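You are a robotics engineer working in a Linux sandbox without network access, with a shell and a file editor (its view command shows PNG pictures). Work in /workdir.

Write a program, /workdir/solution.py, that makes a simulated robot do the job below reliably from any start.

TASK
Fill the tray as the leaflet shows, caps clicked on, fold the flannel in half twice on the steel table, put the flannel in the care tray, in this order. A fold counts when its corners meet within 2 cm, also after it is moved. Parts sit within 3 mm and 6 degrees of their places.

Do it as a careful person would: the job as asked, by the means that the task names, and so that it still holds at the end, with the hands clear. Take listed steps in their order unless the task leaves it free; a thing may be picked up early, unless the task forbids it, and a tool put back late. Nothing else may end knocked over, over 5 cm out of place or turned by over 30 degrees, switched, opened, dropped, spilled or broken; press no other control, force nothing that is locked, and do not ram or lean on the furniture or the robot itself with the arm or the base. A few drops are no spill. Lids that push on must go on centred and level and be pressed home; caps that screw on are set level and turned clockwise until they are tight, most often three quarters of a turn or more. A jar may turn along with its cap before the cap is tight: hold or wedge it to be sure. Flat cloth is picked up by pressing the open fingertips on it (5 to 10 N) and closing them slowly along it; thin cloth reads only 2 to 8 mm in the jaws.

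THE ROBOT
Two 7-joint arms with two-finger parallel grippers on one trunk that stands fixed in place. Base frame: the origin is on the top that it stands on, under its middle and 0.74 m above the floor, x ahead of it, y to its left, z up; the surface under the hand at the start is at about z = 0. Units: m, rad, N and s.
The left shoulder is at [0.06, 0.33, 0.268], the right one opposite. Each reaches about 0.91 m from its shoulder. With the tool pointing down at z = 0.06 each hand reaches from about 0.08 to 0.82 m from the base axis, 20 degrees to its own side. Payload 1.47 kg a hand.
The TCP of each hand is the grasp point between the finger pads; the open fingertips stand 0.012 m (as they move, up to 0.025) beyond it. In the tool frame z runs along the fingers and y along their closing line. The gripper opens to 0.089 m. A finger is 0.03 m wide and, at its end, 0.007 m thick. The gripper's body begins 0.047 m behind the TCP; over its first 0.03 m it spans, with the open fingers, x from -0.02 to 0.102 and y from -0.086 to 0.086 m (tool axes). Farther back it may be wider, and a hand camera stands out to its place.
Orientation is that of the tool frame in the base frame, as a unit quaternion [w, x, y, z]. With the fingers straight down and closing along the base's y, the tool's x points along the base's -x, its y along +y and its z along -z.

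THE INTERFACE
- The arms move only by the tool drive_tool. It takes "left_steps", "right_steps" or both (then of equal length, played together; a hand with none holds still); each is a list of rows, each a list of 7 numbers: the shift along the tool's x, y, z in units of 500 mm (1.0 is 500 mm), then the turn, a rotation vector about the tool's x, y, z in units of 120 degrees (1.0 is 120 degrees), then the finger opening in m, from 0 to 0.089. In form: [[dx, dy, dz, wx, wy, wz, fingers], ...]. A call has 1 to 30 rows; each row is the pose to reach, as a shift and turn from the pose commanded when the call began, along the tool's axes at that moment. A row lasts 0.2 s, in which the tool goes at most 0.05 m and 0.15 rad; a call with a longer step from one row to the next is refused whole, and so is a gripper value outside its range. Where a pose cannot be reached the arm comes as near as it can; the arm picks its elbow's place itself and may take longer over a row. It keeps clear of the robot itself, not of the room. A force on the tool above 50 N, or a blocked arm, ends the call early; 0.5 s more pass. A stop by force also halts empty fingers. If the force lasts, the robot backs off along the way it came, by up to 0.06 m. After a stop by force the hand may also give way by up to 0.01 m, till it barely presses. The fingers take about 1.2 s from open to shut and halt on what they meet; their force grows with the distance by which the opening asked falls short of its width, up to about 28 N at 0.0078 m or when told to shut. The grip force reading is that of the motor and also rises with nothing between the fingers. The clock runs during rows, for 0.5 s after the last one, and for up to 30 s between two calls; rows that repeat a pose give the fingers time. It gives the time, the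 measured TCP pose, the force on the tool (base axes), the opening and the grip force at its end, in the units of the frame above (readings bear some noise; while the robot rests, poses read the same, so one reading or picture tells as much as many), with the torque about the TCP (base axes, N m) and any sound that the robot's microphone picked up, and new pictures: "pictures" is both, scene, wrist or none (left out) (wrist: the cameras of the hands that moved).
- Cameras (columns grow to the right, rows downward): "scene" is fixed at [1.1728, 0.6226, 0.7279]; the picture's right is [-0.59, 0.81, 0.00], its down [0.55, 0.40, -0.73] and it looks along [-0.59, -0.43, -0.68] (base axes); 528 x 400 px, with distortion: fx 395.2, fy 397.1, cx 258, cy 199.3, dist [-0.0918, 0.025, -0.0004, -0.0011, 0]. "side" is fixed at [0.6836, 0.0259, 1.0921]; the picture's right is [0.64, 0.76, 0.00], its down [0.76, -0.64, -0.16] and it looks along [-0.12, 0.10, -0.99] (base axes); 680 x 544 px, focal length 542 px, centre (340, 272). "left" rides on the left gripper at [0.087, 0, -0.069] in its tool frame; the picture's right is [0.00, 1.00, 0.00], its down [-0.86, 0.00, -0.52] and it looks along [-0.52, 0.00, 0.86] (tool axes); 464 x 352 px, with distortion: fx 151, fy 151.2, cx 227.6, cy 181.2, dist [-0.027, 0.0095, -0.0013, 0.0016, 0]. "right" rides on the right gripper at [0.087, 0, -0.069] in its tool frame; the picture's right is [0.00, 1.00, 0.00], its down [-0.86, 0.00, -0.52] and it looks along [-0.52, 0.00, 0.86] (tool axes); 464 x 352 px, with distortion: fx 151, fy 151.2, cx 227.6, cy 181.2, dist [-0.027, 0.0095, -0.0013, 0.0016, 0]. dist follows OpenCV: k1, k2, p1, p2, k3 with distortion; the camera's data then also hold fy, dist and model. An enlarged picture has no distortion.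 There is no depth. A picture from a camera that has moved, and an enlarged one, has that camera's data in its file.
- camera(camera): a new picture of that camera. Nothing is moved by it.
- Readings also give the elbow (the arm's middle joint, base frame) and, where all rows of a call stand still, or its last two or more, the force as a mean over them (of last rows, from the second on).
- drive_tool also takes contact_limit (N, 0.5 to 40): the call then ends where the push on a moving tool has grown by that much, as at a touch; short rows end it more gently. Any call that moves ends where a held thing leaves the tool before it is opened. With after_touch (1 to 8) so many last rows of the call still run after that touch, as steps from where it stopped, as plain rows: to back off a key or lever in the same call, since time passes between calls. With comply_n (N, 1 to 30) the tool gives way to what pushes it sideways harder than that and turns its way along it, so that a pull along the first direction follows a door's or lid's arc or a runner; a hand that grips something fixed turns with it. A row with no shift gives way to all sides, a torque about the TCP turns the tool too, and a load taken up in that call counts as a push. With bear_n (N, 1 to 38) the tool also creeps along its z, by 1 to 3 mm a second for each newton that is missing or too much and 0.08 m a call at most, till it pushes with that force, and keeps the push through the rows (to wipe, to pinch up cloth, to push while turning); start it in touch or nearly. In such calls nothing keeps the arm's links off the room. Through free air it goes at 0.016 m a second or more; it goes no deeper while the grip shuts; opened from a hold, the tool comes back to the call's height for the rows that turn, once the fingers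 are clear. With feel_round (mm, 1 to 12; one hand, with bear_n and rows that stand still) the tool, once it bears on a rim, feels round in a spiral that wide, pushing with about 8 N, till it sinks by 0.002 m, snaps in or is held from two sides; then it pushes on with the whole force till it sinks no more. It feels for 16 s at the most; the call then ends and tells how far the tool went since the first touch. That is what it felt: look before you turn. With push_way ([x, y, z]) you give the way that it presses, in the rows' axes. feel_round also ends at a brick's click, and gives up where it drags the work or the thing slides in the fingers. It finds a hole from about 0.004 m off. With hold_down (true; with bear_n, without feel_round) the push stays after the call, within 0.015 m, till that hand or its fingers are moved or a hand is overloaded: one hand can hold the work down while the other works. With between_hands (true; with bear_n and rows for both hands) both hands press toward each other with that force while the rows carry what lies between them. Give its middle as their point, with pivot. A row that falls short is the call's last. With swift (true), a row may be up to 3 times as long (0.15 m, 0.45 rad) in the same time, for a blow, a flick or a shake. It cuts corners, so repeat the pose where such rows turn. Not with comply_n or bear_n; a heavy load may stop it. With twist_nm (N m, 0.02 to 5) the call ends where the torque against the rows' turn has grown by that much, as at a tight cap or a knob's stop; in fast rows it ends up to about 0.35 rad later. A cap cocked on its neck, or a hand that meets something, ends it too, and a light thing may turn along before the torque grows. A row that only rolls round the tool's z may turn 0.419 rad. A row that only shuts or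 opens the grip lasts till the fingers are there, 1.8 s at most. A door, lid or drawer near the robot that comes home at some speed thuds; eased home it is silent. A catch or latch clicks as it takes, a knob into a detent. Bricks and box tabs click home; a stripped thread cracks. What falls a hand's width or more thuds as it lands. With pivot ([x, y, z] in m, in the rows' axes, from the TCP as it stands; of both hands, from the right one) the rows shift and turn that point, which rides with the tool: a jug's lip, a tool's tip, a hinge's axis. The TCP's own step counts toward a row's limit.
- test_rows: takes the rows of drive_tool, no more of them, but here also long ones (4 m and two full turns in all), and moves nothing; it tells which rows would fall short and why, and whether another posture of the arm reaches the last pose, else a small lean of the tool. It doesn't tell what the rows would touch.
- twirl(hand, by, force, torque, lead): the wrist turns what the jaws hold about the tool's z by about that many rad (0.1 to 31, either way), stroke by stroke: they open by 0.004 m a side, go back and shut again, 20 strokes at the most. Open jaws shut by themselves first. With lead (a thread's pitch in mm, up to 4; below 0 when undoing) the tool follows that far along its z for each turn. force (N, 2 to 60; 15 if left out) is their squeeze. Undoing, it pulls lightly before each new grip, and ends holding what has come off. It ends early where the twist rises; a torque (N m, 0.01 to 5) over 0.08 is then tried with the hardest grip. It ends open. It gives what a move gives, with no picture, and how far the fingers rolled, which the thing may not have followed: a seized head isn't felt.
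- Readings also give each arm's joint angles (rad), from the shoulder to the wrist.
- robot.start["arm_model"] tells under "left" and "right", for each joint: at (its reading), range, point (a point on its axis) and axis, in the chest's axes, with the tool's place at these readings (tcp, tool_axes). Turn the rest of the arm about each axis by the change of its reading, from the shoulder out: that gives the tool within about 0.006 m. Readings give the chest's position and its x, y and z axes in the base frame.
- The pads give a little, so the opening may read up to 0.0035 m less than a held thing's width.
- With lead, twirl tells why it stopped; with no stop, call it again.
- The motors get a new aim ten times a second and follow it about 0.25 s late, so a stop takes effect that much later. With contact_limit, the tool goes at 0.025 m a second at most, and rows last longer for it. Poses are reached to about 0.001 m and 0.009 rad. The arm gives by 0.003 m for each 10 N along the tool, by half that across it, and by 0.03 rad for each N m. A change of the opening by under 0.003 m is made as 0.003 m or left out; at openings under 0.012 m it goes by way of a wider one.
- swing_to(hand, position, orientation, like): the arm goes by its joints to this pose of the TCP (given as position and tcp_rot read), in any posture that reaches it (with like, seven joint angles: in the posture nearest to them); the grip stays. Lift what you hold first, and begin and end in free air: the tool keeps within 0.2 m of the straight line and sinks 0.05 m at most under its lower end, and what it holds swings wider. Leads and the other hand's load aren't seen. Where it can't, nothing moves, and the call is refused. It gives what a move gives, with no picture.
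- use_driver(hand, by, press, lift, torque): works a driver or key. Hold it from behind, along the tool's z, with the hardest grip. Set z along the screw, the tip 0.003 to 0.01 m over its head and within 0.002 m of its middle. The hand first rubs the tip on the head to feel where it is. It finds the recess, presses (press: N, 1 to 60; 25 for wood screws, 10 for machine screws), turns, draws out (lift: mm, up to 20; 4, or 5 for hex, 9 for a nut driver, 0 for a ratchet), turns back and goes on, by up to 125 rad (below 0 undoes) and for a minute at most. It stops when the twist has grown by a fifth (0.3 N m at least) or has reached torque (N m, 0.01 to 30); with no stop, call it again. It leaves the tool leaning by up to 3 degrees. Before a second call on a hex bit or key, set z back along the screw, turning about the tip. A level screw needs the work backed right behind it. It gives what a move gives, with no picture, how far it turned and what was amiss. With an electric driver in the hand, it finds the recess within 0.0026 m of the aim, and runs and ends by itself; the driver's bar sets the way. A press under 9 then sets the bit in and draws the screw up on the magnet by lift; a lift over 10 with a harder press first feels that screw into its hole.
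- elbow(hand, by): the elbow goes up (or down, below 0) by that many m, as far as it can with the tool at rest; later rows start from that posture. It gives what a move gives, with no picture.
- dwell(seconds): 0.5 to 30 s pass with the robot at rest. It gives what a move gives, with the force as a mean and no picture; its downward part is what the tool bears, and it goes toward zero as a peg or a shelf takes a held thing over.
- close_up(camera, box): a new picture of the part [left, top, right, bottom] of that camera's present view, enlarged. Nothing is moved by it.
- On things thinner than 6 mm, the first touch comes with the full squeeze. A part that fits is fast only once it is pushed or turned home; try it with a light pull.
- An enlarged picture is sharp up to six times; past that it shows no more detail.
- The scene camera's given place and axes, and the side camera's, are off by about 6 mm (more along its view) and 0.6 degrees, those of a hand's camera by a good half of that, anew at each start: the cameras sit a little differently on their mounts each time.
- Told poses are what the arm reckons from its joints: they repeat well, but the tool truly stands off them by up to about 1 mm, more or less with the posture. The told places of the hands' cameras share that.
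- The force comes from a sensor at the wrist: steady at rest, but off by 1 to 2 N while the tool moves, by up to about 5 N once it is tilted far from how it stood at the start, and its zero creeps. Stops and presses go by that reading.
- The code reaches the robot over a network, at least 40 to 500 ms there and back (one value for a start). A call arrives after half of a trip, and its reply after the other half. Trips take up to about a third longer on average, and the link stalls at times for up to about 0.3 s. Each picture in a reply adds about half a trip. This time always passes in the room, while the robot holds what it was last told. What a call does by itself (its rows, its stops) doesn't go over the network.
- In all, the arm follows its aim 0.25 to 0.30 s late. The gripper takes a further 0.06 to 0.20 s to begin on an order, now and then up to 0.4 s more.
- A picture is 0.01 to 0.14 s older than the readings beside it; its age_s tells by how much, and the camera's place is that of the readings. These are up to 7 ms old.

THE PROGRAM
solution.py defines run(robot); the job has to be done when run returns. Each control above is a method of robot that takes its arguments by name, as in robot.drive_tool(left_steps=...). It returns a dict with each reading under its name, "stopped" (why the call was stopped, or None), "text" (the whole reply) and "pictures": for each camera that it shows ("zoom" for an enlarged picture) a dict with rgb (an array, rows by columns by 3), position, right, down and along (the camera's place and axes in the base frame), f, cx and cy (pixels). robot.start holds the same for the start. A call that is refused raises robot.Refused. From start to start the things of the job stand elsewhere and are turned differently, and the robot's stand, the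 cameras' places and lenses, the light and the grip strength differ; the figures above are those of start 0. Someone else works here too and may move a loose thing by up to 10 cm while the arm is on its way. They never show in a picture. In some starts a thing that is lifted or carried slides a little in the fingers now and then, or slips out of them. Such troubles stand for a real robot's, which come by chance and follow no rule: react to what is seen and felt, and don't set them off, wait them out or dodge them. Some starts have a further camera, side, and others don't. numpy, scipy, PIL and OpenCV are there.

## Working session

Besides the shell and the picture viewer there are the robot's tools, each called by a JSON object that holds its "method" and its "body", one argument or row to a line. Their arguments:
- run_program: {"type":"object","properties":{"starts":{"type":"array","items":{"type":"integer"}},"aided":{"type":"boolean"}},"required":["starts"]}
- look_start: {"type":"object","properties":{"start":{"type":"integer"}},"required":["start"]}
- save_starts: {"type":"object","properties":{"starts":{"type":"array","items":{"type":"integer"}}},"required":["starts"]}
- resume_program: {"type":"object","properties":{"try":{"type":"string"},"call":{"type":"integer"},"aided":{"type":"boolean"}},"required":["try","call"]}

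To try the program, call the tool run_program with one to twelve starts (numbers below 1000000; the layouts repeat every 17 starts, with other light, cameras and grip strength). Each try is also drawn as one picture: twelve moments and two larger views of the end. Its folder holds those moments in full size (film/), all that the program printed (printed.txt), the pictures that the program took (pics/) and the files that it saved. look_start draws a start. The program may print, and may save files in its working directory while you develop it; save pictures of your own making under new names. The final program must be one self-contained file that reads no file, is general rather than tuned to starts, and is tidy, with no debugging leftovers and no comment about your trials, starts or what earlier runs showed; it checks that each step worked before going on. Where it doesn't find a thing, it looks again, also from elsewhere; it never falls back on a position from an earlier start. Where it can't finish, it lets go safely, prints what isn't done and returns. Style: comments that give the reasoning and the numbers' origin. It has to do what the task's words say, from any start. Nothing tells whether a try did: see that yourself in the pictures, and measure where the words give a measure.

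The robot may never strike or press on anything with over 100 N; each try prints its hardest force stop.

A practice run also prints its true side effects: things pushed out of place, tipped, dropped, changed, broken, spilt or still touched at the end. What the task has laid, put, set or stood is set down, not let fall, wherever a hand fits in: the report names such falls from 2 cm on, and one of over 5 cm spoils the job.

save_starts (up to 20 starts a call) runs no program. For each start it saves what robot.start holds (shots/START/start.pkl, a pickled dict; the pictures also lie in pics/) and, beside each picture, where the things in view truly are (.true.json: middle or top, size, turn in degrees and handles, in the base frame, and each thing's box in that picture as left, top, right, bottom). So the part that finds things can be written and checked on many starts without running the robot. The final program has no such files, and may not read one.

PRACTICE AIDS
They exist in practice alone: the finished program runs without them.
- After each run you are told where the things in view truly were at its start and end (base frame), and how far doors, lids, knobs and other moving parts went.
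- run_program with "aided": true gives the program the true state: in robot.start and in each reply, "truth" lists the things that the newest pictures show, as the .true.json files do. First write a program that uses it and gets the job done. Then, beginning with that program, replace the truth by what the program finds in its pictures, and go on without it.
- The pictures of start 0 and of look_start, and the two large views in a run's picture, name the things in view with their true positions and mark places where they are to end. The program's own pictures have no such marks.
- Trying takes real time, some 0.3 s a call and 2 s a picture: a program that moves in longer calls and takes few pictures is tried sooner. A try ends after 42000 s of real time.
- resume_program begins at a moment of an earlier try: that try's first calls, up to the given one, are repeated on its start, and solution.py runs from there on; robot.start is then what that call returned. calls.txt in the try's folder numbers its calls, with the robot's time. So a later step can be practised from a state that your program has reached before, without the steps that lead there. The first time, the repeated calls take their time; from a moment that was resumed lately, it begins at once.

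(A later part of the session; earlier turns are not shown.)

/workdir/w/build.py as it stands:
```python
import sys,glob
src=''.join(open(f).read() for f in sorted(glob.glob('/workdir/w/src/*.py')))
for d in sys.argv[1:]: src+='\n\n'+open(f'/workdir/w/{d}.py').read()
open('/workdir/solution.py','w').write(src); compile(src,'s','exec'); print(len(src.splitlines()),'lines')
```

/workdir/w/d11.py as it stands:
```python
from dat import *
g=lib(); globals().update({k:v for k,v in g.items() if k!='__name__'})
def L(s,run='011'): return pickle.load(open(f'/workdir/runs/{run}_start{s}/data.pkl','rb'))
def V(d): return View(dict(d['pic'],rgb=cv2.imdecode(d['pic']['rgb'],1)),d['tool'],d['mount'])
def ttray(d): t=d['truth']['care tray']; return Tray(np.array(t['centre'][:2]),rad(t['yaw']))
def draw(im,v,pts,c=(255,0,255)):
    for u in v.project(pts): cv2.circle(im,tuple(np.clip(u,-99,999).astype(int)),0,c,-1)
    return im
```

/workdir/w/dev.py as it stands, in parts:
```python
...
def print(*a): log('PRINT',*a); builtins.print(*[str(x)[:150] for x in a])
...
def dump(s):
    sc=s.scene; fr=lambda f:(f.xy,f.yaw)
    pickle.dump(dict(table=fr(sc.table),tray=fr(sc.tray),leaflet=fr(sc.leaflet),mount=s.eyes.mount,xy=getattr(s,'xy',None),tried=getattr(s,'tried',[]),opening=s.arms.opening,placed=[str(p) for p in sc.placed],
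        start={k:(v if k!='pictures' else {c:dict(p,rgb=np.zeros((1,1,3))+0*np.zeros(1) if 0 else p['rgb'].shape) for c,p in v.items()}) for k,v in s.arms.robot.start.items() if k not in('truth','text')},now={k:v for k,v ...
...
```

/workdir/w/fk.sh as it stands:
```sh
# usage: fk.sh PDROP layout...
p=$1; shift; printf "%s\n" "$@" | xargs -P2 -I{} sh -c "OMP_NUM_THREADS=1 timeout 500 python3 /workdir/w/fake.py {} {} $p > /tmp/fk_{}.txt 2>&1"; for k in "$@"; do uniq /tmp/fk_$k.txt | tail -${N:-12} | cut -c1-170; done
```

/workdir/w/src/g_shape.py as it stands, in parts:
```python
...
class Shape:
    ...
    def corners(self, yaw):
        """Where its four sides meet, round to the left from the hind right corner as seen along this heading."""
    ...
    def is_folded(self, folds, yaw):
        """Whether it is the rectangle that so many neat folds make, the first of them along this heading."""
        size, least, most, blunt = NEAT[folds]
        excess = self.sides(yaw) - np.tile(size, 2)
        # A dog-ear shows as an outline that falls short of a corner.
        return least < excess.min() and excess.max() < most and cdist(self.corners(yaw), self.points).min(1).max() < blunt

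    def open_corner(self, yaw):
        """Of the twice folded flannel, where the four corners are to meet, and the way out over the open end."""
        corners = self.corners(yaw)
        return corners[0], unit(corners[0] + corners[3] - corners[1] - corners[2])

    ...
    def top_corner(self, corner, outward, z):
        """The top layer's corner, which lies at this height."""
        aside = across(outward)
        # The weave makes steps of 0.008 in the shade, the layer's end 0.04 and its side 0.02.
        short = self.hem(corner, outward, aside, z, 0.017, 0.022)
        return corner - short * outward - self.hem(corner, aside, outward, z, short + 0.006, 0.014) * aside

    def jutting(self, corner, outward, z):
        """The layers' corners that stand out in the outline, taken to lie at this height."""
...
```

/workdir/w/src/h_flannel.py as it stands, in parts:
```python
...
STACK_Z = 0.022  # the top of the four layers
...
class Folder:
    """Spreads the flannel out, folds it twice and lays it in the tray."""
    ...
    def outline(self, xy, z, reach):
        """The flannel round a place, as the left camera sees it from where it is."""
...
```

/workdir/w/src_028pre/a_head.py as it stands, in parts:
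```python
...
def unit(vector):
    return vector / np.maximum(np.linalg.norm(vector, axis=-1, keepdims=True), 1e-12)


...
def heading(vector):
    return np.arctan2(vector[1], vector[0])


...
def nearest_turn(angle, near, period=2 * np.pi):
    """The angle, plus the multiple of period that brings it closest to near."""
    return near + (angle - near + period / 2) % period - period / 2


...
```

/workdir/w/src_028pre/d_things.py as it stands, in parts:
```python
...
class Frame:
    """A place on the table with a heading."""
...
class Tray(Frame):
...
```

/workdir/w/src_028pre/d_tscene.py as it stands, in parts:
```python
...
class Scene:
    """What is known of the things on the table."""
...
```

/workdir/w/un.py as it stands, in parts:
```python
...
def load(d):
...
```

View /tmp/a.png

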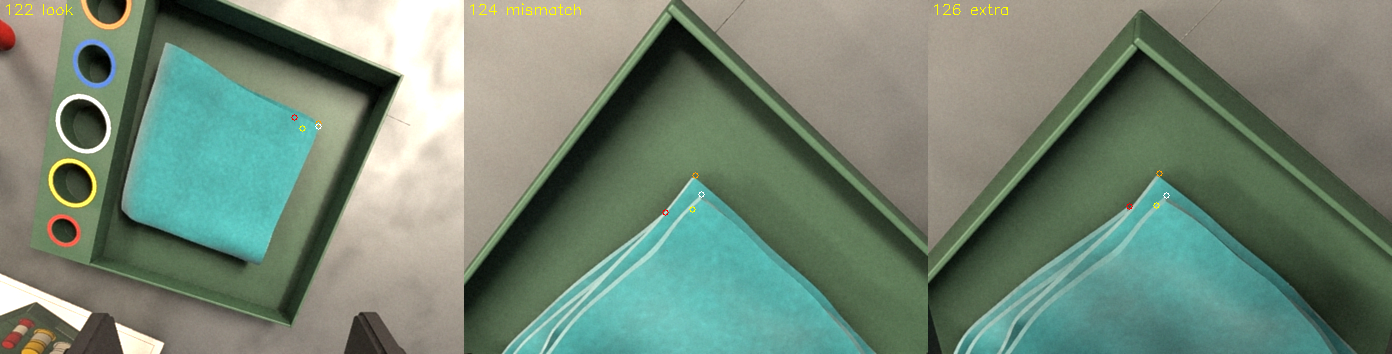

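```bash
cd /workdir/w; python3 sd.py 019 022 023 024 025 027 028 | head -1; cat > sv3.py <<'E'
from d11 import *
R=pickle.load(open('/workdir/w/stacks.pkl','rb'))
class Ey:
    def close(s,*a): return s.v
def prep(r):
    sc=Scene(); sc.table=Frame(*r['table']); sc.tray=Tray(*r['tray']); sc.tray_tone=r['tone']; f=Folder(None,Ey(),sc,None,None); f.eyes.v=V(r['d'])
    sh=f.outline(r['c'],.014,.17); o=unit(r['k'][:,:2].mean(0)-r['c']); tray=r['kind']=='tray'
    y=nearest_turn(sc.tray.yaw,heading(o)+np.pi*.75,np.pi/2) if tray else sc.table.yaw
    return f,sh,y,STACK_Z+.004*tray
O=[]
for r in R:
    f,sh,y,z=prep(r)
    if not sh.is_folded(2,y): continue
    c,o=sh.open_corner(y); top=sh.top_corner(c,o,z); P=[top,*sh.jutting(c,o,z-.008)]; cs=sh.corners(y)
    k=r['k'][np.argsort(r['k'][:,2])]; T=(top-cs[1])@o; T2=(top-(cs[1]+cs[2])/2)@o
    O.append((r['run'],r['s'],r['kind'],r['spread'],cdist(P,P).max(),T,T2,(top-k[0,:2])@o,(top-k[3,:2])@o,P,top,o))
pickle.dump(O,open('/tmp/O.pkl','wb'))
for kind in('tray','f2'):
    A=np.array([x[3:9] for x in O if x[2]==kind])*1e3; ok=np.abs(A[:,5])<6
    for j in(2,3):
        e=2*A[:,j]-A[:,4]; print(kind,len(A),ok.sum(),'const',np.median(e[ok]).round(1),e[ok].std().round(1),np.percentile(e[ok],[2,10,90,98]).round(), 'fit',np.polyfit(A[ok,j],A[ok,4],1).round(2))
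for K in(.284,.288,.292):
    print(K)
    for x in O:
        P=x[9]+[x[10]-max(2*x[5]-K,0)*x[11]]; e=cdist(P,P).max()
        if e>x[4]+.002 and e>.016 or x[7]>.012: print('  ',x[:3],np.round(np.array([x[3],x[4],e,x[7],2*x[5]-K])*1e3))
E
python3 sv3.py
```

```text
171
tray 83 78 const 286.4 4.6 [277. 281. 291. 295.] fit [   2.   -285.59]
tray 83 78 const 283.4 5.5 [272. 276. 290. 293.] fit [   1.82 -257.48]
f2 82 81 const 282.7 7.9 [270. 279. 286. 294.] fit [   1.21 -171.87]
f2 82 81 const 281.1 7.5 [269. 277. 285. 292.] fit [   1.25 -176.74]
0.284
   ('019', '685', 'tray') [16. 15. 17. -1.  2.]
   ('019', '688', 'tray') [16.  4. 17. 15. 16.]
   ('019', '696', 'tray') [20. 12. 21.  4. 10.]
   ('022', '767', 'f2') [17.  3. 18. 18. 18.]
   ('022', '767', 'tray') [17.  3. 21. 18. 20.]
   ('022', '767', 'tray') [17. 19. 19. 16.  9.]
   ('022', '784', 'tray') [17.  8. 17.  8. 14.]
   ('022', '801', 'f2') [17.  3. 10. 12.  8.]
   ('022', '814', 'tray') [18.  4. 20. 15. 16.]
   ('022', '818', 'tray') [23. 24. 24. 15.  8.]
   ('022', '828', 'tray') [13. 11. 18. 16. 18.]
   ('022', '828', 'f2') [17. 11. 16. 12. 12.]
   ('022', '828', 'tray') [17.  3. 21. 15. 19.]
   ('022', '828', 'tray') [17.  2. 18. 15. 16.]
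   ('022', '831', 'tray') [16.  8. 26. 11. 26.]
   ('023', '864', 'tray') [24.  6. 30. 21. 27.]
   ('024', '750', 'tray') [12.  7. 16.  6. 11.]
   ('027', '699', 'f2') [29. 28. 28. 19. 10.]
   ('027', '733', 'tray') [16. 15. 28. 12. 28.]
   ('027', '746', 'f2') [25. 12. 23. -5. 20.]
   ('027', '746', 'tray') [19. 25. 29. -9. 12.]
   ('028', '733', 'tray') [23.  2. 21. 22. 21.]
   ('028', '760', 'f2') [33. 33. 33. 26. 11.]
   ('028', '760', 'tray') [29. 27. 27. 13.  5.]
0.288
   ('019', '688', 'tray') [16.  4. 13. 15. 12.]
   ('019', '696', 'tray') [20. 12. 17.  4.  6.]
   ('022', '767', 'f2') [17.  3. 14. 18. 14.]
   ('022', '767', 'tray') [17.  3. 17. 18. 16.]
   ('022', '767', 'tray') [17. 19. 19. 16.  5.]
   ('022', '801', 'f2') [17.  3.  6. 12.  4.]
   ('022', '814', 'tray') [18.  4. 16. 15. 12.]
   ('022', '818', 'tray') [23. 24. 24. 15.  4.]
   ('022', '828', 'tray') [13. 11. 14. 16. 14.]
   ('022', '828', 'f2') [17. 11. 13. 12.  8.]
   ('022', '828', 'tray') [17.  3. 17. 15. 15.]
   ('022', '828', 'tray') [17.  2. 14. 15. 12.]
   ('022', '831', 'tray') [16.  8. 22. 11. 22.]
   ('023', '864', 'tray') [24.  6. 26. 21. 23.]
   ('027', '699', 'f2') [29. 28. 28. 19.  6.]
   ('027', '733', 'tray') [16. 15. 24. 12. 24.]
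   ('027', '746', 'f2') [25. 12. 19. -5. 16.]
   ('028', '733', 'tray') [23.  2. 17. 22. 17.]
   ('028', '760', 'f2') [33. 33. 33. 26.  7.]
   ('028', '760', 'tray') [29. 27. 27. 13.  1.]
0.292
   ('019', '688', 'tray') [16.  4.  9. 15.  8.]
   ('022', '767', 'f2') [17.  3. 10. 18. 10.]
   ('022', '767', 'tray') [17.  3. 13. 18. 12.]
   ('022', '767', 'tray') [17. 19. 19. 16.  1.]
   ('022', '801', 'f2') [17.  3.  3. 12.  0.]
   ('022', '814', 'tray') [18.  4. 12. 15.  8.]
   ('022', '818', 'tray') [23. 24. 24. 15.  0.]
   ('022', '828', 'tray') [13. 11. 11. 16. 10.]
   ('022', '828', 'f2') [17. 11. 11. 12.  4.]
   ('022', '828', 'tray') [17.  3. 13. 15. 11.]
   ('022', '828', 'tray') [17.  2. 10. 15.  8.]
   ('022', '831', 'tray') [16.  8. 18. 11. 18.]
   ('023', '864', 'tray') [24.  6. 22. 21. 19.]
   ('027', '699', 'f2') [29. 28. 28. 19.  2.]
   ('027', '733', 'tray') [16. 15. 20. 12. 20.]
   ('028', '733', 'tray') [23.  2. 13. 22. 13.]
   ('028', '760', 'f2') [33. 33. 33. 26.  3.]
   ('028', '760', 'tray') [29. 27. 27. 13. -3.]
```

```bash
cd /workdir/w; cat src/f_tray.py
```

```text
# ---------------------------------------------------------------- filling the tray

WRIST_TURN = rad(160)  # the last joint turns 175 degrees each way
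SQUEEZE = 0.008  # asking this much under a width gives the whole grip force
PAD = 0.015  # half a finger's width
TIGHT = -0.003  # the hand's model is this much too big
FAR, LEANING = 0.78, rad(35)  # this far from the shoulder, a part may have to be fetched with the hand pitched farther
STEEPEST, FLATTEST = rad(-25), rad(76)  # beyond these pitches the camera or the wrist meets the table


@dataclass
class Stance:
    """A pose of the left hand at a part; the hand comes down aside of it by that vector."""
    position: np.ndarray
    yaw: float
    pitch: float
    merit: float = 0.0
    opening: float = KEEP
    room: float = 0.0
    aside: np.ndarray = field(default_factory=lambda: np.zeros(3))

    def pose(self, shift=0.0, opening=KEEP):
        return [*(self.position + shift), self.yaw, self.pitch, 0, opening]


def stances_round(point, in_tool, pitch, turns=span(WRIST_TURN, rad(5))):
    """The stances, all round, that bring a point of the tool frame to this point."""
    return [Stance(point - tool_axes(yaw, pitch) @ in_tool, yaw, pitch, -0.01 * abs(pitch))
            for yaw in azimuth("left", point) + turns]


class Filler:
    """Puts the bottles in their sockets and the caps on the bottles, with the left hand."""

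    def __init__(self, arms, eyes, scene, pilot, scout):
        self.arms, self.eyes, self.scene, self.pilot, self.scout = arms, eyes, scene, pilot, scout
        self.hold = None  # the held part, with its base and axis in the tool frame

    def fill(self):
        """Bottles first, then caps.  After a setback the others go first, which also makes room."""
        scene = self.scene
        # Working outward, the camera looks over sockets that are still empty.
        outward = way(scene.tray.yaw) @ way(azimuth("left", scene.tray.socket("white")))
        setbacks = dict.fromkeys(sorted(PARTS, key=lambda part: outward * SOCKET_X[part.colour]), 0)
        upset = False
        while len(scene.placed) < len(PARTS):
            part = min(setbacks, key=lambda part: (part in scene.placed, part.kind, setbacks[part]))
            if setbacks[part] > 4:
                raise Trouble(f"the {part} could not be placed")
            try:
                if upset:
                    self.free_hand()
                    self.scout.sort_out(self.scout.find_tray())
                    upset = False
                self.bring(part, setbacks[part])
                # Should it be missed later on, that is its first setback.
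                setbacks[part] = 1
            except Trouble as trouble:
                print(f"Setback with the {part}: {trouble}")
                setbacks[part] += 1
                upset = True

    def bring(self, part, again):
        """Put a part in its place; again counts the setbacks with it, and each of them asks for more room."""
        scene, name = self.scene, str(part)
        self.arms.heard.clear()
        if not (again and self.is_home(part)):
            if again or name not in scene.loose or not scene.loose[name].upright:
                self.scout.search(part)
            # What has fallen may need nudges, a move to a roomy place and up to two quarter turns.
            for _ in range(7):
                if again and not self.can_grasp(scene.loose[name], TIGHT + 0.002 * (again - 1)):
                    self.nudge(name)
                elif self.pick(name).upright and self.upright_pitch() < LEANING:
                    break
                else:
                    self.set_down()
                self.scout.search(part)
            else:
                raise Trouble("it will not stand up in the clear")
            self.insert(part)
            if not self.is_home(part, self.arms.pose("left")[3:5]):
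                raise Trouble("it is not in its place")
        scene.loose.pop(name, None)
        scene.placed.append(part)

    def choose(self, part, stances, openings, ignore=(), mind_cloth=True):
        """The best of these stances at a part, with the best of these openings."""
        others = self.scene.others(part, *ignore)
        foot, now = circle(part.base, part.radius)[0][::4], self.arms.pose("left")[3]
        options = []
        for stance in stances:
            axes, toward = tool_axes(stance.yaw, stance.pitch), azimuth("left", stance.position)
            yaw = nearest_turn(stance.yaw, toward)
            if abs(yaw - toward) > WRIST_TURN or not all(reachable("left", stance.position + z * UP, axes) for z in (0, 0.12)):
                continue
            screened = hidden(foot, stance.position + axes @ CAMERA_AT + 0.03 * UP, others).mean()
            for opening in openings:
                room = self.scene.room(stance.position + hand_points(opening) @ axes.T, others, mind_cloth)
                # Room counts up to 12 mm; a wide opening, a clear view and a short turn count for less.
                merit = (stance.merit + min(room, 0.012) + 0.4 * opening - 0.004 * screened
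                         - 0.0005 * (abs(yaw - now) + abs(yaw - toward)))
                options.append((merit - (room < 0), replace(stance, yaw=yaw, opening=opening, room=room)))
        if not options:
            raise Trouble("its place is out of reach")
        return best(options)[1]

    def plan_grasp(self, part):
        """How to take a part; the pads are to hold it in the way that it will be put down."""
        scene, tip = self.scene, tip_length(2 * part.radius)
        openings = 2 * (part.radius + np.array([0.011, 0.007, 0.004]))
        # A bottle is taken high enough for the fingertips to stay over the deck, a cap just over its rim.
        grip = DECK_Z - SEAT_Z + 0.009 if part.kind == "bottle" else 0.004
        stances = []
        if part.upright:
            far = np.linalg.norm(part.base[:2] - SHOULDER["left"][:2]) > FAR
            for pitch in rad([0, 10, 20, 30] + [45, 55] * bool(far)):
                # A leaning finger has a lower corner, and the part is taken toward that corner.
                on_tips = np.array([-PAD * np.sin(pitch), 0, tip - 0.004 * (pitch > LEANING)])
                stances += stances_round(part.base + (grip + 0.009 * np.sin(pitch)) * UP, on_tips, pitch)
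        else:
            # Pitching the hand up turns whatever points to the camera's side upward.  Only a
            # grasp that leans the other way leaves enough pitch for a quarter turn.
            lying = part.axis[2] > -0.7
            length, depth = (part.height / 2, part.radius) if lying else (part.radius, part.height / 2)
            yaws = heading(part.axis) + rad(np.add.outer([0, 180], [-8, 0, 8])) if lying else span(np.pi, rad(10))
            for yaw in yaws.ravel():
                forward = not lying or way(yaw) @ part.axis[:2] > 0
                for pitch in rad([-20, -15, 0, 15, 30]):
                    point = part.middle + at_height((max(grip, PAD + 0.002) - length) * forward * way(yaw),
                                                    0.0015 + PAD * abs(np.sin(pitch)) - depth)
                    skew = abs(across(way(yaw)) @ part.axis[:2])
                    stances.append(Stance(point - tip * tool_axes(yaw, pitch)[:, 2], yaw, pitch,
                                          0.015 * (forward and pitch < 0) - 0.03 * skew - 0.002 * abs(pitch)))
        on_table = part.upright and part.base[2] < 0.003
        stance = self.choose(part, stances, openings, mind_cloth=on_table)
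        cloth = scene.heap.data[scene.heap.query_ball_point(part.base[:2], 0.06)]
        if stance.room < 0 and on_table and len(cloth):
            # The flannel's edge lies over it: reach in under that from the side, with the pads' edges.
            away = at_height(unit(part.base[:2] - cloth.mean(0)), 0)
            stances = [replace(stance, position=stance.position + 0.006 * away, aside=0.035 * away,
                               merit=stance.merit + 0.005 * way(stance.yaw) @ away[:2])
                       for stance in stances if abs(way(stance.yaw) @ away[:2]) > 0.98]
            stance = self.choose(part, stances, openings[1:], mind_cloth=False)
        return stance

    def can_grasp(self, part, room):
        """Whether a grasp is within reach and has this much room."""
        with suppress(Trouble):
            return self.plan_grasp(part).room >= room
        return False

    def nudge(self, name):
        """Drag a part, with the fingertips astride it, from where they cannot get round it."""
        scene, part = self.scene, self.scene.loose[name]
        core = at_height(np.linspace(part.base, part.top, 3), max(part.middle[2], 0.02))

        def merit(shift):
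            # Up to 0.66 from the shoulder, the hand gets at a lying part whichever way that points.
            beyond = np.linalg.norm((part.middle + shift - SHOULDER["left"])[:2]) - 0.66
            return sum(scene.room(core + share * shift, scene.others(part)) for share in (0.3, 0.6, 1)) - 3 * max(beyond, 0)

        shift = max(at_height(0.04 * way(span(np.pi, rad(15))), 0), key=merit)
        crown = part.middle + (part.radius if abs(part.axis[2]) < 0.7 else part.height / 2) * UP
        stances = [replace(stance, merit=stance.merit + 0.005 * abs(way(stance.yaw) @ part.axis[:2]))
                   for pitch in rad([0, -15, 15, 30])
                   for stance in stances_round(crown, np.array([0, 0, tip_length(0)]), pitch)]
        stance = self.choose(part, stances, [part.radius], mind_cloth=False)
        if stance.room < TIGHT - 0.01:
            raise Trouble("there is no room for the hand")
        self.pilot.travel("left", stance.pose(0.015 * UP, stance.opening))
        self.sink(0.025, 3)
        self.sink(0.001, 4)
        self.arms.to("left", stance.position + shift, step=0.005, contact_limit=8)
        scene.loose[name] = part.moved((self.arms.position("left") - stance.position) * [1, 1, 0])

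    def confirm(self, part, *rivals):
        """Look at the part under the hand once more, for it may have been moved."""
        view = self.eyes.close([part.base, part.top], 0.03)
        seen = self.scout.recognise([part, *rivals], [view], 0.014)
        if seen is None:
            raise Trouble("it is not as it was seen")
        self.scene.loose[str(part)] = seen
        return seen

    def pick(self, name):
        """Take a loose part, and give it as it stood or lay."""
        arms, scene = self.arms, self.scene
        for _ in range(3):
            part = scene.loose[name]
            stance = self.plan_grasp(part)
            if stance.room < TIGHT:
                raise Trouble("there is no room for the hand")
            # The fingertips wait over the tallest loose thing.
            tallest = max(DECK_Z, *(max(other.top[2], other.base[2], 2 * other.radius) for other in scene.loose.values()))
            hover = stance.aside + max(tallest + 0.04 - stance.position[2], 0.02) * UP
            self.pilot.travel("left", stance.pose(hover, stance.opening), then=[stance.pose()])
            seen = self.confirm(part, part.flipped())
            if np.linalg.norm(seen.middle - part.middle) < 0.005 and seen.axis @ part.axis > 0:
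                break
        else:
            raise Trouble("it does not keep still")
        stance.position = stance.position + seen.middle - part.middle
        arms.move({"left": [stance.pose(shift) for shift in (hover, stance.aside, 0)]}, step=0.005, contact_limit=6)
        if np.linalg.norm(arms.position("left") - stance.position) > 0.004:
            raise Trouble("the hand met something")
        part, seen = seen, self.confirm(seen)
        shift = seen.middle - part.middle
        if abs(shift[:2] @ across(way(stance.yaw))) > 0.006:
            raise Trouble("it has moved")
        if np.linalg.norm(shift) > 0.002:
            arms.move({"left": [stance.pose(shift)]}, step=0.005, contact_limit=6)
        arms.fingers(["left"], 2 * part.radius - SQUEEZE)
        axes = arms.axes("left")
        # The pads bring the part to their middle.
        self.hold = replace(part, base=(seen.base - arms.position("left")) @ axes * [1, 0, 1],
                            axis=unit(seen.axis @ axes * [1, 0, 1]))
        del scene.loose[name]
        if not self.holding():
            raise Trouble("the fingers did not get it")
        if stance.aside.any():
            arms.move({"left": [stance.pose(stance.aside + 0.002 * UP)]}, step=0.01)
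        return seen

    def holding(self):
        return self.hold is not None and abs(self.arms.width("left") - 2 * self.hold.radius) < 0.005

    def carried(self):
        axes = self.arms.axes("left")
        return replace(self.hold, base=self.arms.position("left") + axes @ self.hold.base, axis=axes @ self.hold.axis)

    def upright_pitch(self):
        """The pitch at which the held part stands upright."""
        return np.arctan2(self.hold.axis[0], -self.hold.axis[2])

    def carry(self, stance, rise):
        """Take the held part to this height over a stance, slowly and no higher than the things on the way ask."""
        ends = [circle(end, self.hold.radius, self.hold.axis)[0][::4] for end in (self.hold.base, self.hold.top)]
        body = np.concatenate([hand_points(2 * self.hold.radius), *ends])
        arms, goal, pitch = self.arms, stance.pose(rise * UP), self.arms.pose("left")[4]
        if abs(stance.pitch - pitch) > rad(10) or max(pitch, stance.pitch) > LEANING:
            return self.pilot.travel("left", goal, TRAVEL_Z + 0.03, [stance.pose()], step=0.03)
        self.pilot.ease("left", self.pilot.route("left", goal, 0) + [stance.pose()])
        path = arms.rows({"left": self.pilot.route("left", goal, 0)}, 0.01)["left"]
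        needs = []
        for pose in path:
            points = at_height(pose, 0) + body @ tool_axes(*pose[3:6]).T
            # It stays 1 cm over any cap, found or not.
            needs.append(next((z for z in np.arange(0.036 - points[:, 2].min(), 0.2, 0.01)
                               if self.scene.room(points + (z - 0.01) * UP, self.scene.others()) > 0.012), 0.2))
        needs[0], needs[-1] = max(needs[0], arms.position("left")[2]), goal[2]
        # It rises by 1 cm for each cm of its way, and is up 3 cm early.
        ahead = np.abs(np.subtract.outer(*[np.arange(len(path))] * 2))
        path[:, 2] = np.max(needs - 0.01 * np.maximum(ahead - 3, 0), 1)
        arms.move({"left": [*path[:-1:3], path[-1], goal]}, 0.032)

    def check_hold(self, *points, tilt=rad(24)):
        """See how the part sits in the fingers now; it can slide between the pads, and tip by up to this tilt."""
        part, position, axes = self.carried(), self.arms.position("left"), self.arms.axes("left")
        view = self.eyes.close([part.base, part.top, *points], 0.035)
        match, seen = part.slid(view, 0.006, tilt, [self.scene.tray], axes)
        if match < 0.32:
            match, seen = best([(match, seen), part.slid(view, 0.016, tilt, [self.scene.tray], axes)])
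        if match < 0.24 or not self.holding():
            raise Trouble("it is not to be seen in the fingers")
        self.hold = replace(seen, base=(seen.base - position) @ axes, axis=seen.axis @ axes)
        return view

    def sink(self, depth, force, step=0.002):
        """Straight down by up to this depth, till the push reaches the force."""
        return self.arms.to("left", z=self.arms.position("left")[2] - depth, step=step, contact_limit=force)

    def let_go(self, opening):
        self.arms.fingers(["left"], opening)
        self.hold = None
        self.arms.to("left", z=self.arms.position("left")[2] + 0.03, step=0.015)

    def insert(self, part):
        """Bring the held part into its socket or onto its bottle's neck, and let go once it is down."""
        arms, scene = self.arms, self.scene
        bottle = Part(part.colour, "bottle")
        depth = DECK_Z - SEAT_Z if part.kind == "bottle" else bottle.height - SIZES[part.colour][3]
        # A cap that is on its neck rests 3 mm high till it is pressed.
        slack = depth / 2 if part.kind == "bottle" else 0.0048
        sure = False
        for attempt in range(5):
            seat, hold = scene.seat(part), self.hold
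            stances = stances_round(seat.base, self.hold.base, self.upright_pitch())
            stance = self.choose(seat, stances, [2 * part.radius + 0.01], [bottle], mind_cloth=False)
            if stance.room < TIGHT:
                raise Trouble("there is no room for the hand")
            self.carry(stance, depth + 0.02)
            view = self.check_hold(scene.tray.socket(part.colour), tilt=0.0 if sure else rad(24))
            held, sure = self.carried(), False
            if not self.scout.follow_tray(view, [held]):
                self.scout.find_tray()
                continue
            if held.axis[2] < np.cos(rad(2.5)):
                # Before its own colour an edge may be mistaken, so the tilt is taken anew over the bay's bare floor.
                self.hold, sure = hold, True
                over_bay = stance.position + at_height(0.07 * across(way(scene.tray.yaw)), 0)
                self.carry(replace(stance, position=over_bay), depth + 0.02)
                self.check_hold()
                continue
            # Socket and neck leave about 1 mm of play, so both ends are taken from the same picture.
            screens = [held, *scene.others(bottle)]
            mouth = (sight(view, scene.tray.ring(part.colour), screens) if part.kind == "bottle"
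                     else scene.seat(bottle).sight(view, [scene.tray, *screens]))
            goal = scene.seat(part).base + fit([mouth], 0.003)[0]
            for _ in range(2):
                target = arms.position("left") + goal + (depth + 0.003) * UP - self.carried().base
                arms.to("left", target, target[2], step=0.02)
            # A firmer push takes it over the mouth's edge.  Feeling round drags the tray, and comes last.
            for push, force in enumerate((4, 10, 6)[:2 if attempt < 2 else 3]):
                if push == 2:
                    arms.call("drive_tool", left_steps=[[0, 0, 0, 0, 0, 0, arms.opening["left"]]] * 5, bear_n=8,
                              feel_round=3, push_way=(-UP @ arms.axes("left")).tolist())
                met = self.sink(max(self.carried().base[2] - goal[2], 0) + 0.002, force)["stopped"]
                if part.kind == "cap" and push == 0 and not (met or self.sink(0.006, force)["stopped"]) and self.holding():
                    # A cap that was cocked on the neck can have drawn the bottle out.
                    scene.placed = [other for other in scene.placed if other.colour != part.colour]
                    raise Trouble("its bottle is not under it")
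                if self.holding() and self.carried().base[2] - goal[2] < slack:
                    return self.let_go(stance.opening)
        raise Trouble("it does not go in")

    def is_home(self, part, turn=None):
        """Whether the part is seen in its place and, if it is a cap, is or gets clicked on."""
        scene = self.scene
        seat = scene.seat(part)
        # From straight above, a ring would pass for a bottle's shoulder.
        pose = self.scout.station(seat.base[:2] + 0.09 * across(way(scene.tray.yaw)), TRAVEL_Z + 0.01)
        if turn is not None:
            pose = [*self.arms.position("left")[:2], TRAVEL_Z + 0.01, *turn, 0, KEEP]
        self.pilot.travel("left", pose)
        view = self.eyes.close(seat.middle, 0.09)
        self.scout.follow_tray(view, [seat])
        screens = [scene.tray, *scene.others(part, Part(part.colour, "bottle"))]
        match, seen = scene.seat(part).fitted([view], 0.004, screens, np.eye(3))
        top = view.sample(view.colours[part.colour if part.kind == "cap" else "white"], circle(seen.top, 0.004)[0])
        if match.mean() < 0.28 or min(seen.tint([view], screens), top.mean()) < 0.3:
            return False
        return part.kind == "bottle" or "snap" in self.arms.heard or self.press(scene.seat(part))

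    def press(self, cap):
        """Press a cap home with the shut fingertips, for between the pads it would only slide."""
        arms = self.arms
        stances = [stance for pitch in rad([0, 10, 20]) for stance in
                   stances_round(cap.top, np.array([-PAD * (pitch > 0), 0, tip_length(0)]), pitch)]
        stance = self.choose(cap, stances, [0.0], [Part(cap.colour, "bottle")], mind_cloth=False)
        arms.fingers(["left"], 0)
        self.pilot.travel("left", stance.pose(0.008 * UP))
        for force in (33, 40, 40, 0):
            self.sink(0.02, 3)
            proud = arms.position("left")[2] - stance.position[2]
            # A bare neck is 8 mm lower than a cap.  The arm gives by 12 mm under 40 N.
            if proud > -0.004 and force:
                self.sink(0.02, force)
            arms.move({"left": [stance.pose(0.008 * UP)]}, step=0.02)
            if proud < -0.004 or "snap" in arms.heard:
                return proud > -0.004
        if proud > 0.002:
            raise Trouble("it does not click")
        return True

    def set_down(self):
        """Put the held part on a roomy spot of the table, as nearly upright as the hand can turn it."""
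        arms, scene = self.arms, self.scene
        arms.to("left", z=max(arms.position("left")[2], TRAVEL_Z + 0.02), step=0.03)
        self.check_hold()
        part = self.hold
        pitches = nearest_turn(self.upright_pitch() + rad(np.array([0, -90, 90, 180])), 0)
        # A part that is let go at a lean of 8 degrees rights itself.
        pitch = next(np.clip(pitch, STEEPEST, FLATTEST) for pitch in pitches if STEEPEST < pitch < FLATTEST + rad(8))
        lean = abs(np.cos(pitch - self.upright_pitch()))
        opening = 2 * part.radius + 0.016
        # Its middle comes down to this height, or the last few mm short of it where a finger is lower.
        height = max(lean * part.height / 2 + (1 - lean) * part.radius,
                     ((part.middle - hand_points(opening)) @ tool_axes(0, pitch)[2]).max() - 0.002)
        # From the side, the wrist keeps its usual bend however far the hand is pitched.
        turns, stances = rad(np.array([-120, -100, -80, 80, 100, 120])), []
        for distance, turn in grid(np.arange(0.34, 0.7, 0.03), rad(np.arange(-70, 40, 4))):
            xy = SHOULDER["left"][:2] + distance * way(turn)
            # To take it from any side again, the camera needs 0.12 of room.
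            room = min(scene.room(at_height([xy], 0.031), scene.others()), scene.tray.distance(at_height(xy, 0.02)), 0.12)
            if scene.table.to_own(xy)[1] > 0.09 and scene.leaflet.to_own(xy)[1] < -0.08 and not scene.ground(xy) and room > 0.055:
                for stance in stances_round(at_height(xy, height + 0.003), part.middle, pitch, turns):
                    # The wrist, too, is to stay well off the leaflet, the mast and the other arm.
                    wrist = stance.position - 0.3 * tool_axes(stance.yaw, pitch)[:, 2]
                    if scene.leaflet.to_own(wrist)[1] < -0.1 and scene.table.to_own(wrist)[0] > 0.1:
                        stances.append(replace(stance, merit=0.1 * room - 0.02 * abs(distance - 0.5)))
        stance = self.choose(self.carried(), stances, [opening])
        if stance.room < TIGHT:
            raise Trouble("there is no room to put it down")
        self.carry(stance, 0.015)
        self.check_hold()
        self.sink(self.carried().middle[2] - height + 0.003, 3)
        scene.loose[str(part)] = self.carried()
        self.let_go(stance.opening)

    def free_hand(self):
        """After a setback, put down what the hand still holds."""
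        arms = self.arms
        if self.holding():
            self.set_down()
        else:
            self.let_go(min(max(arms.opening["left"], arms.width("left") + 0.01), WIDE))
        arms.to("left", z=max(arms.position("left")[2], TRAVEL_Z))
        arms.fingers(["left"], WIDE)
```

```bash
cd /workdir/w; sed -n '43,200p' src/e_scout.py; head -24 src/e_scout.py
```

```text
    def take_stock(self):
        """Find everything for the first time."""
        scene, views = self.scene, []
        for stations in STATIONS:
            views += self.survey(stations)
            scene.find_table(views[::3])
            if scene.find_leaflet(views[::3]) and scene.find_tray(views):
                break
        else:
            raise Trouble("the leaflet or the tray is not to be seen")
        self.calibrate()
        for view in views:
            view.set_mount(self.eyes.mount)
        self.sort_out(views)

    def calibrate(self):
        """Find how the camera sits on its mount: seen from all sides, the rings must stay where they are."""
        tray, seen = self.scene.tray, []
        middle = tray.socket("white")
        for z, turn in ((0.24, -90), (0.24, 30), (0.24, 150), (0.145, 90), (0.145, -30), (0.145, -150)):
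            self.pilot.travel("left", [*middle[:2], z, azimuth("left", middle) + rad(turn), 0, 0, WIDE])
            view = self.eyes.close([tray.socket(colour) for colour in SOCKET_X], 0.03)
            _, rough = tray.fitted([sight(view, tray.outline())], 0.015, 0.15)
            for colour in SOCKET_X:
                shift, _, match = fit([sight(view, rough.ring(colour))], 0.003)
                if match.sum() > 0.35 * len(rough.ring(colour)[0]):
                    seen.append((view, colour, view.project(rough.socket(colour) + shift)))
        if len(seen) < 15:
            raise Trouble("the tray's rings are not to be seen")

        def misses(guess):
            # The mount is off by about 3.5 mm and 0.35 degrees; a ring is found within 0.3 mm.
            rows = [guess[:3] / 0.0035, guess[3:6] / 0.006]
            for view, colour, where in seen:
                view.set_mount(guess[:6])
                rows.append((view.project(Tray(guess[6:8], guess[8]).socket(colour)) - where) * view.pixel(middle) / 0.0003)
            return np.concatenate(rows)

        found = least_squares(misses, np.r_[np.zeros(6), tray.xy, tray.yaw], loss="soft_l1", x_scale=0.001).x
        self.eyes.mount, self.scene.tray = found[:6], Tray(found[6:8], found[8])

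    def sort_out(self, views):
        """Find the flannel and the loose parts; what doesn't clearly stand may have fallen over."""
        scene = self.scene
        scene.find_cloth(views)
        scene.loose, self.shunned = {}, []
        wanted = [part for part in PARTS if str(part) not in map(str, scene.placed)]
        self.options = [option for part in wanted for option in scene.guesses(part, views, [UP])]
        scene.assign(self.options, 0.3, [])
        self.options += [option for part in wanted if str(part) not in scene.loose
                         for option in scene.guesses(part, views, [UP, *FALLEN])]
        scene.assign(self.options, 0.12, [])

    def find_tray(self):
        for stations in STATIONS:
            views = self.survey(stations)
            if self.scene.find_tray(views):
                return views
        raise Trouble("the tray is not to be seen")

    def follow_tray(self, view, screens=()):
        """Keep up with the tray, which creeps when it is pressed; tells whether it is still about there."""
        scene = self.scene
        screens = [*scene.others(), *screens]
        for reach in (0.007, 0.015):
            sights = [scene.seat(part).sight(view, [scene.tray, *screens]) for part in scene.placed]
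            match, tray = scene.tray.fitted([sight(view, scene.tray.outline(), screens), *sights], reach, 0.2)
            # In its place it matches by 0.23 or more, elsewhere by about 0.1.
            if match > 0.2:
                scene.tray = tray
                return True
            view = self.eyes.close(at_height(scene.tray.xy, DECK_Z), 0.18)
        return False

    def recognise(self, guesses, views, reach, freely=False):
        """A part as these close views show it near one of the guesses, on the table or freely in space; or None."""
        screens = [self.scene.tray, self.scene.heap, *self.scene.others(*guesses)]
        options = []
        for guess in guesses:
            moves = ((np.eye(3), np.linalg.svd(guess.axis[None])[2][1:]) if freely
                     else (FLAT, () if abs(guess.axis[2]) > 0.7 else [UP]))
            _, guess = guess.fitted(views, reach, screens, *moves)
            match, guess = guess.fitted(views, 0.002, screens, *moves)
            options.append((evidence(match), match.sum() / (len(match) + 5), guess))
        _, match, guess = best(options)
        tint = guess.tint(views, screens)
        # In a dim picture the colour makes up for faint edges.  This sum is over 0.34 for a true pose, under 0.3 beside it.
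        return guess if match + 0.15 * tint > 0.31 and tint > 0.3 and guess.steady else None

    def inspect(self, part):
        """Look at a guess from three sides, and find how the part stands or lies there."""
        views = []
        for turn in (-120, 0, 120):
            xy = part.middle[:2] + 0.09 * way(azimuth("left", part.middle) + rad(turn))
            pose = self.station(xy, TRAVEL_Z + 0.01, opening=WIDE)
            if self.scene.room(pose[:3] + hand_points(WIDE) @ tool_axes(*pose[3:6]).T, [], False) > 0:
                self.pilot.travel("left", pose)
                views.append(self.eyes.close(part.middle, 0.07))
        if not views:
            return None
        fits = [replace(part, axis=axis, base=part.middle - part.height / 2 * axis).fitted(
            views, 0.024, [self.scene.tray, self.scene.heap], np.eye(3), finest=0.0015) for axis in (UP, *FALLEN)]
        # A cap is about as high as it is wide, so only a fine fit tells its axis.
        guesses = [guess for _, guess in sorted(fits, key=lambda option: -evidence(option[0]))[:3]]
        found = self.recognise(guesses + [guess.flipped() for guess in guesses], views, 0.006, True)
        return found if found and found.middle[2] > min(found.radius, found.height / 2) - 0.005 else None

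    def search(self, part):
        """Make sure of a part whose place is in doubt, trying one guess after the other."""
        scene = self.scene
        for stations in (None, *STATIONS[::-1]):
            if stations:
                self.sort_out(self.survey(stations))
            for _ in range(3):
                if str(part) not in scene.loose:
                    break
                found = self.inspect(scene.loose[str(part)])
                if found:
                    scene.loose[str(part)] = found
                    return
                self.shunned.append(scene.loose.pop(str(part)))
                scene.assign(self.options, 0.12, self.shunned)
        raise Trouble("it is not to be seen")

# ---------------------------------------------------------------- looking about

PARTS = [Part(colour, kind) for kind in ("bottle", "cap") for colour in SOCKET_X]
FALLEN = [-UP, *at_height(way(rad(np.arange(0, 360, 20))), 0)]
SURVEY_Z = 0.357  # over the leaflet's top
# Where the camera goes for a survey (degrees and distance from the shoulder): first, and if that fails.
STATIONS = (((-50, 0.55), (-15, 0.55), (20, 0.55)), ((25, 0.4), (5, 0.7), (-20, 0.38), (-60, 0.38)))
TILES = (0, 0, 0.625, 0.625), (0.375, 0, 1, 0.625)  # the part of a picture that the gripper leaves free


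def evidence(match):
    """Outline points that match speak for a pose, and those that don't against it."""
    return np.sum(match - 0.2)


class Scout:
    """Carries the left hand's camera about and keeps the scene up to date."""

    def __init__(self, arms, eyes, scene, pilot):
        self.arms, self.eyes, self.scene, self.pilot = arms, eyes, scene, pilot
        self.shunned = []  # guesses that a close look has refuted
        self.options = []
```

```bash
cd /workdir/w; python3 build.py; (time N=2 bash fk.sh 0.06 0 4 6 13 15 1) 2>&1 | tail -20; python3 -m pyflakes ../solution.py 2>&1 | head; awk 'length>140' ../solution.py | wc -l; grep -n -i -e "trial" -e "run 0" -e "start [0-9]" -e "debug" -e "layout" ../solution.py
```

```text
2173 lines
Done: the tray is filled and the folded flannel lies in it.
END ['0', '0', '0.06'] robot s 752 pics 154 real 123 off [] snapped 5
Done: the tray is filled and the folded flannel lies in it.
END ['4', '4', '0.06'] robot s 810 pics 173 real 152 off [] snapped 5
Done: the tray is filled and the folded flannel lies in it.
END ['6', '6', '0.06'] robot s 818 pics 160 real 123 off [] snapped 5
Done: the tray is filled and the folded flannel lies in it.
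END ['13', '13', '0.06'] robot s 851 pics 168 real 139 off [] snapped 5
Done: the tray is filled and the folded flannel lies in it.
END ['15', '15', '0.06'] robot s 797 pics 158 real 139 off [] snapped 5
Done: the tray is filled and the folded flannel lies in it.
END ['1', '1', '0.06'] robot s 777 pics 152 real 113 off [] snapped 5

real	6m45.038s
user	12m24.868s
sys	0m37.629s
python3.13: No module named pyflakes
0
445:        trials = best + grid(*[span(reach, step)] * len(best))
446:        matches = np.hstack([view.match(outline, np.tensordot(trials, field, 1), step)
449:        best = trials[index]
```

```bash
cd /workdir/w; sed -i 's/\btrials\b/offsets/g' src/c_view.py; grep -n offsets src/c_view.py; python3 build.py; cp -r src src_029; cp ../solution.py sol_029.py.txt; N=1 bash fk.sh -1 5
```

```text
164:        offsets = best + grid(*[span(reach, step)] * len(best))
165:        matches = np.hstack([view.match(outline, np.tensordot(offsets, field, 1), step)
168:        best = offsets[index]
2173 lines
END ['5', '5', '-1'] robot s 228 pics 39 real 12 off [] snapped 0
```

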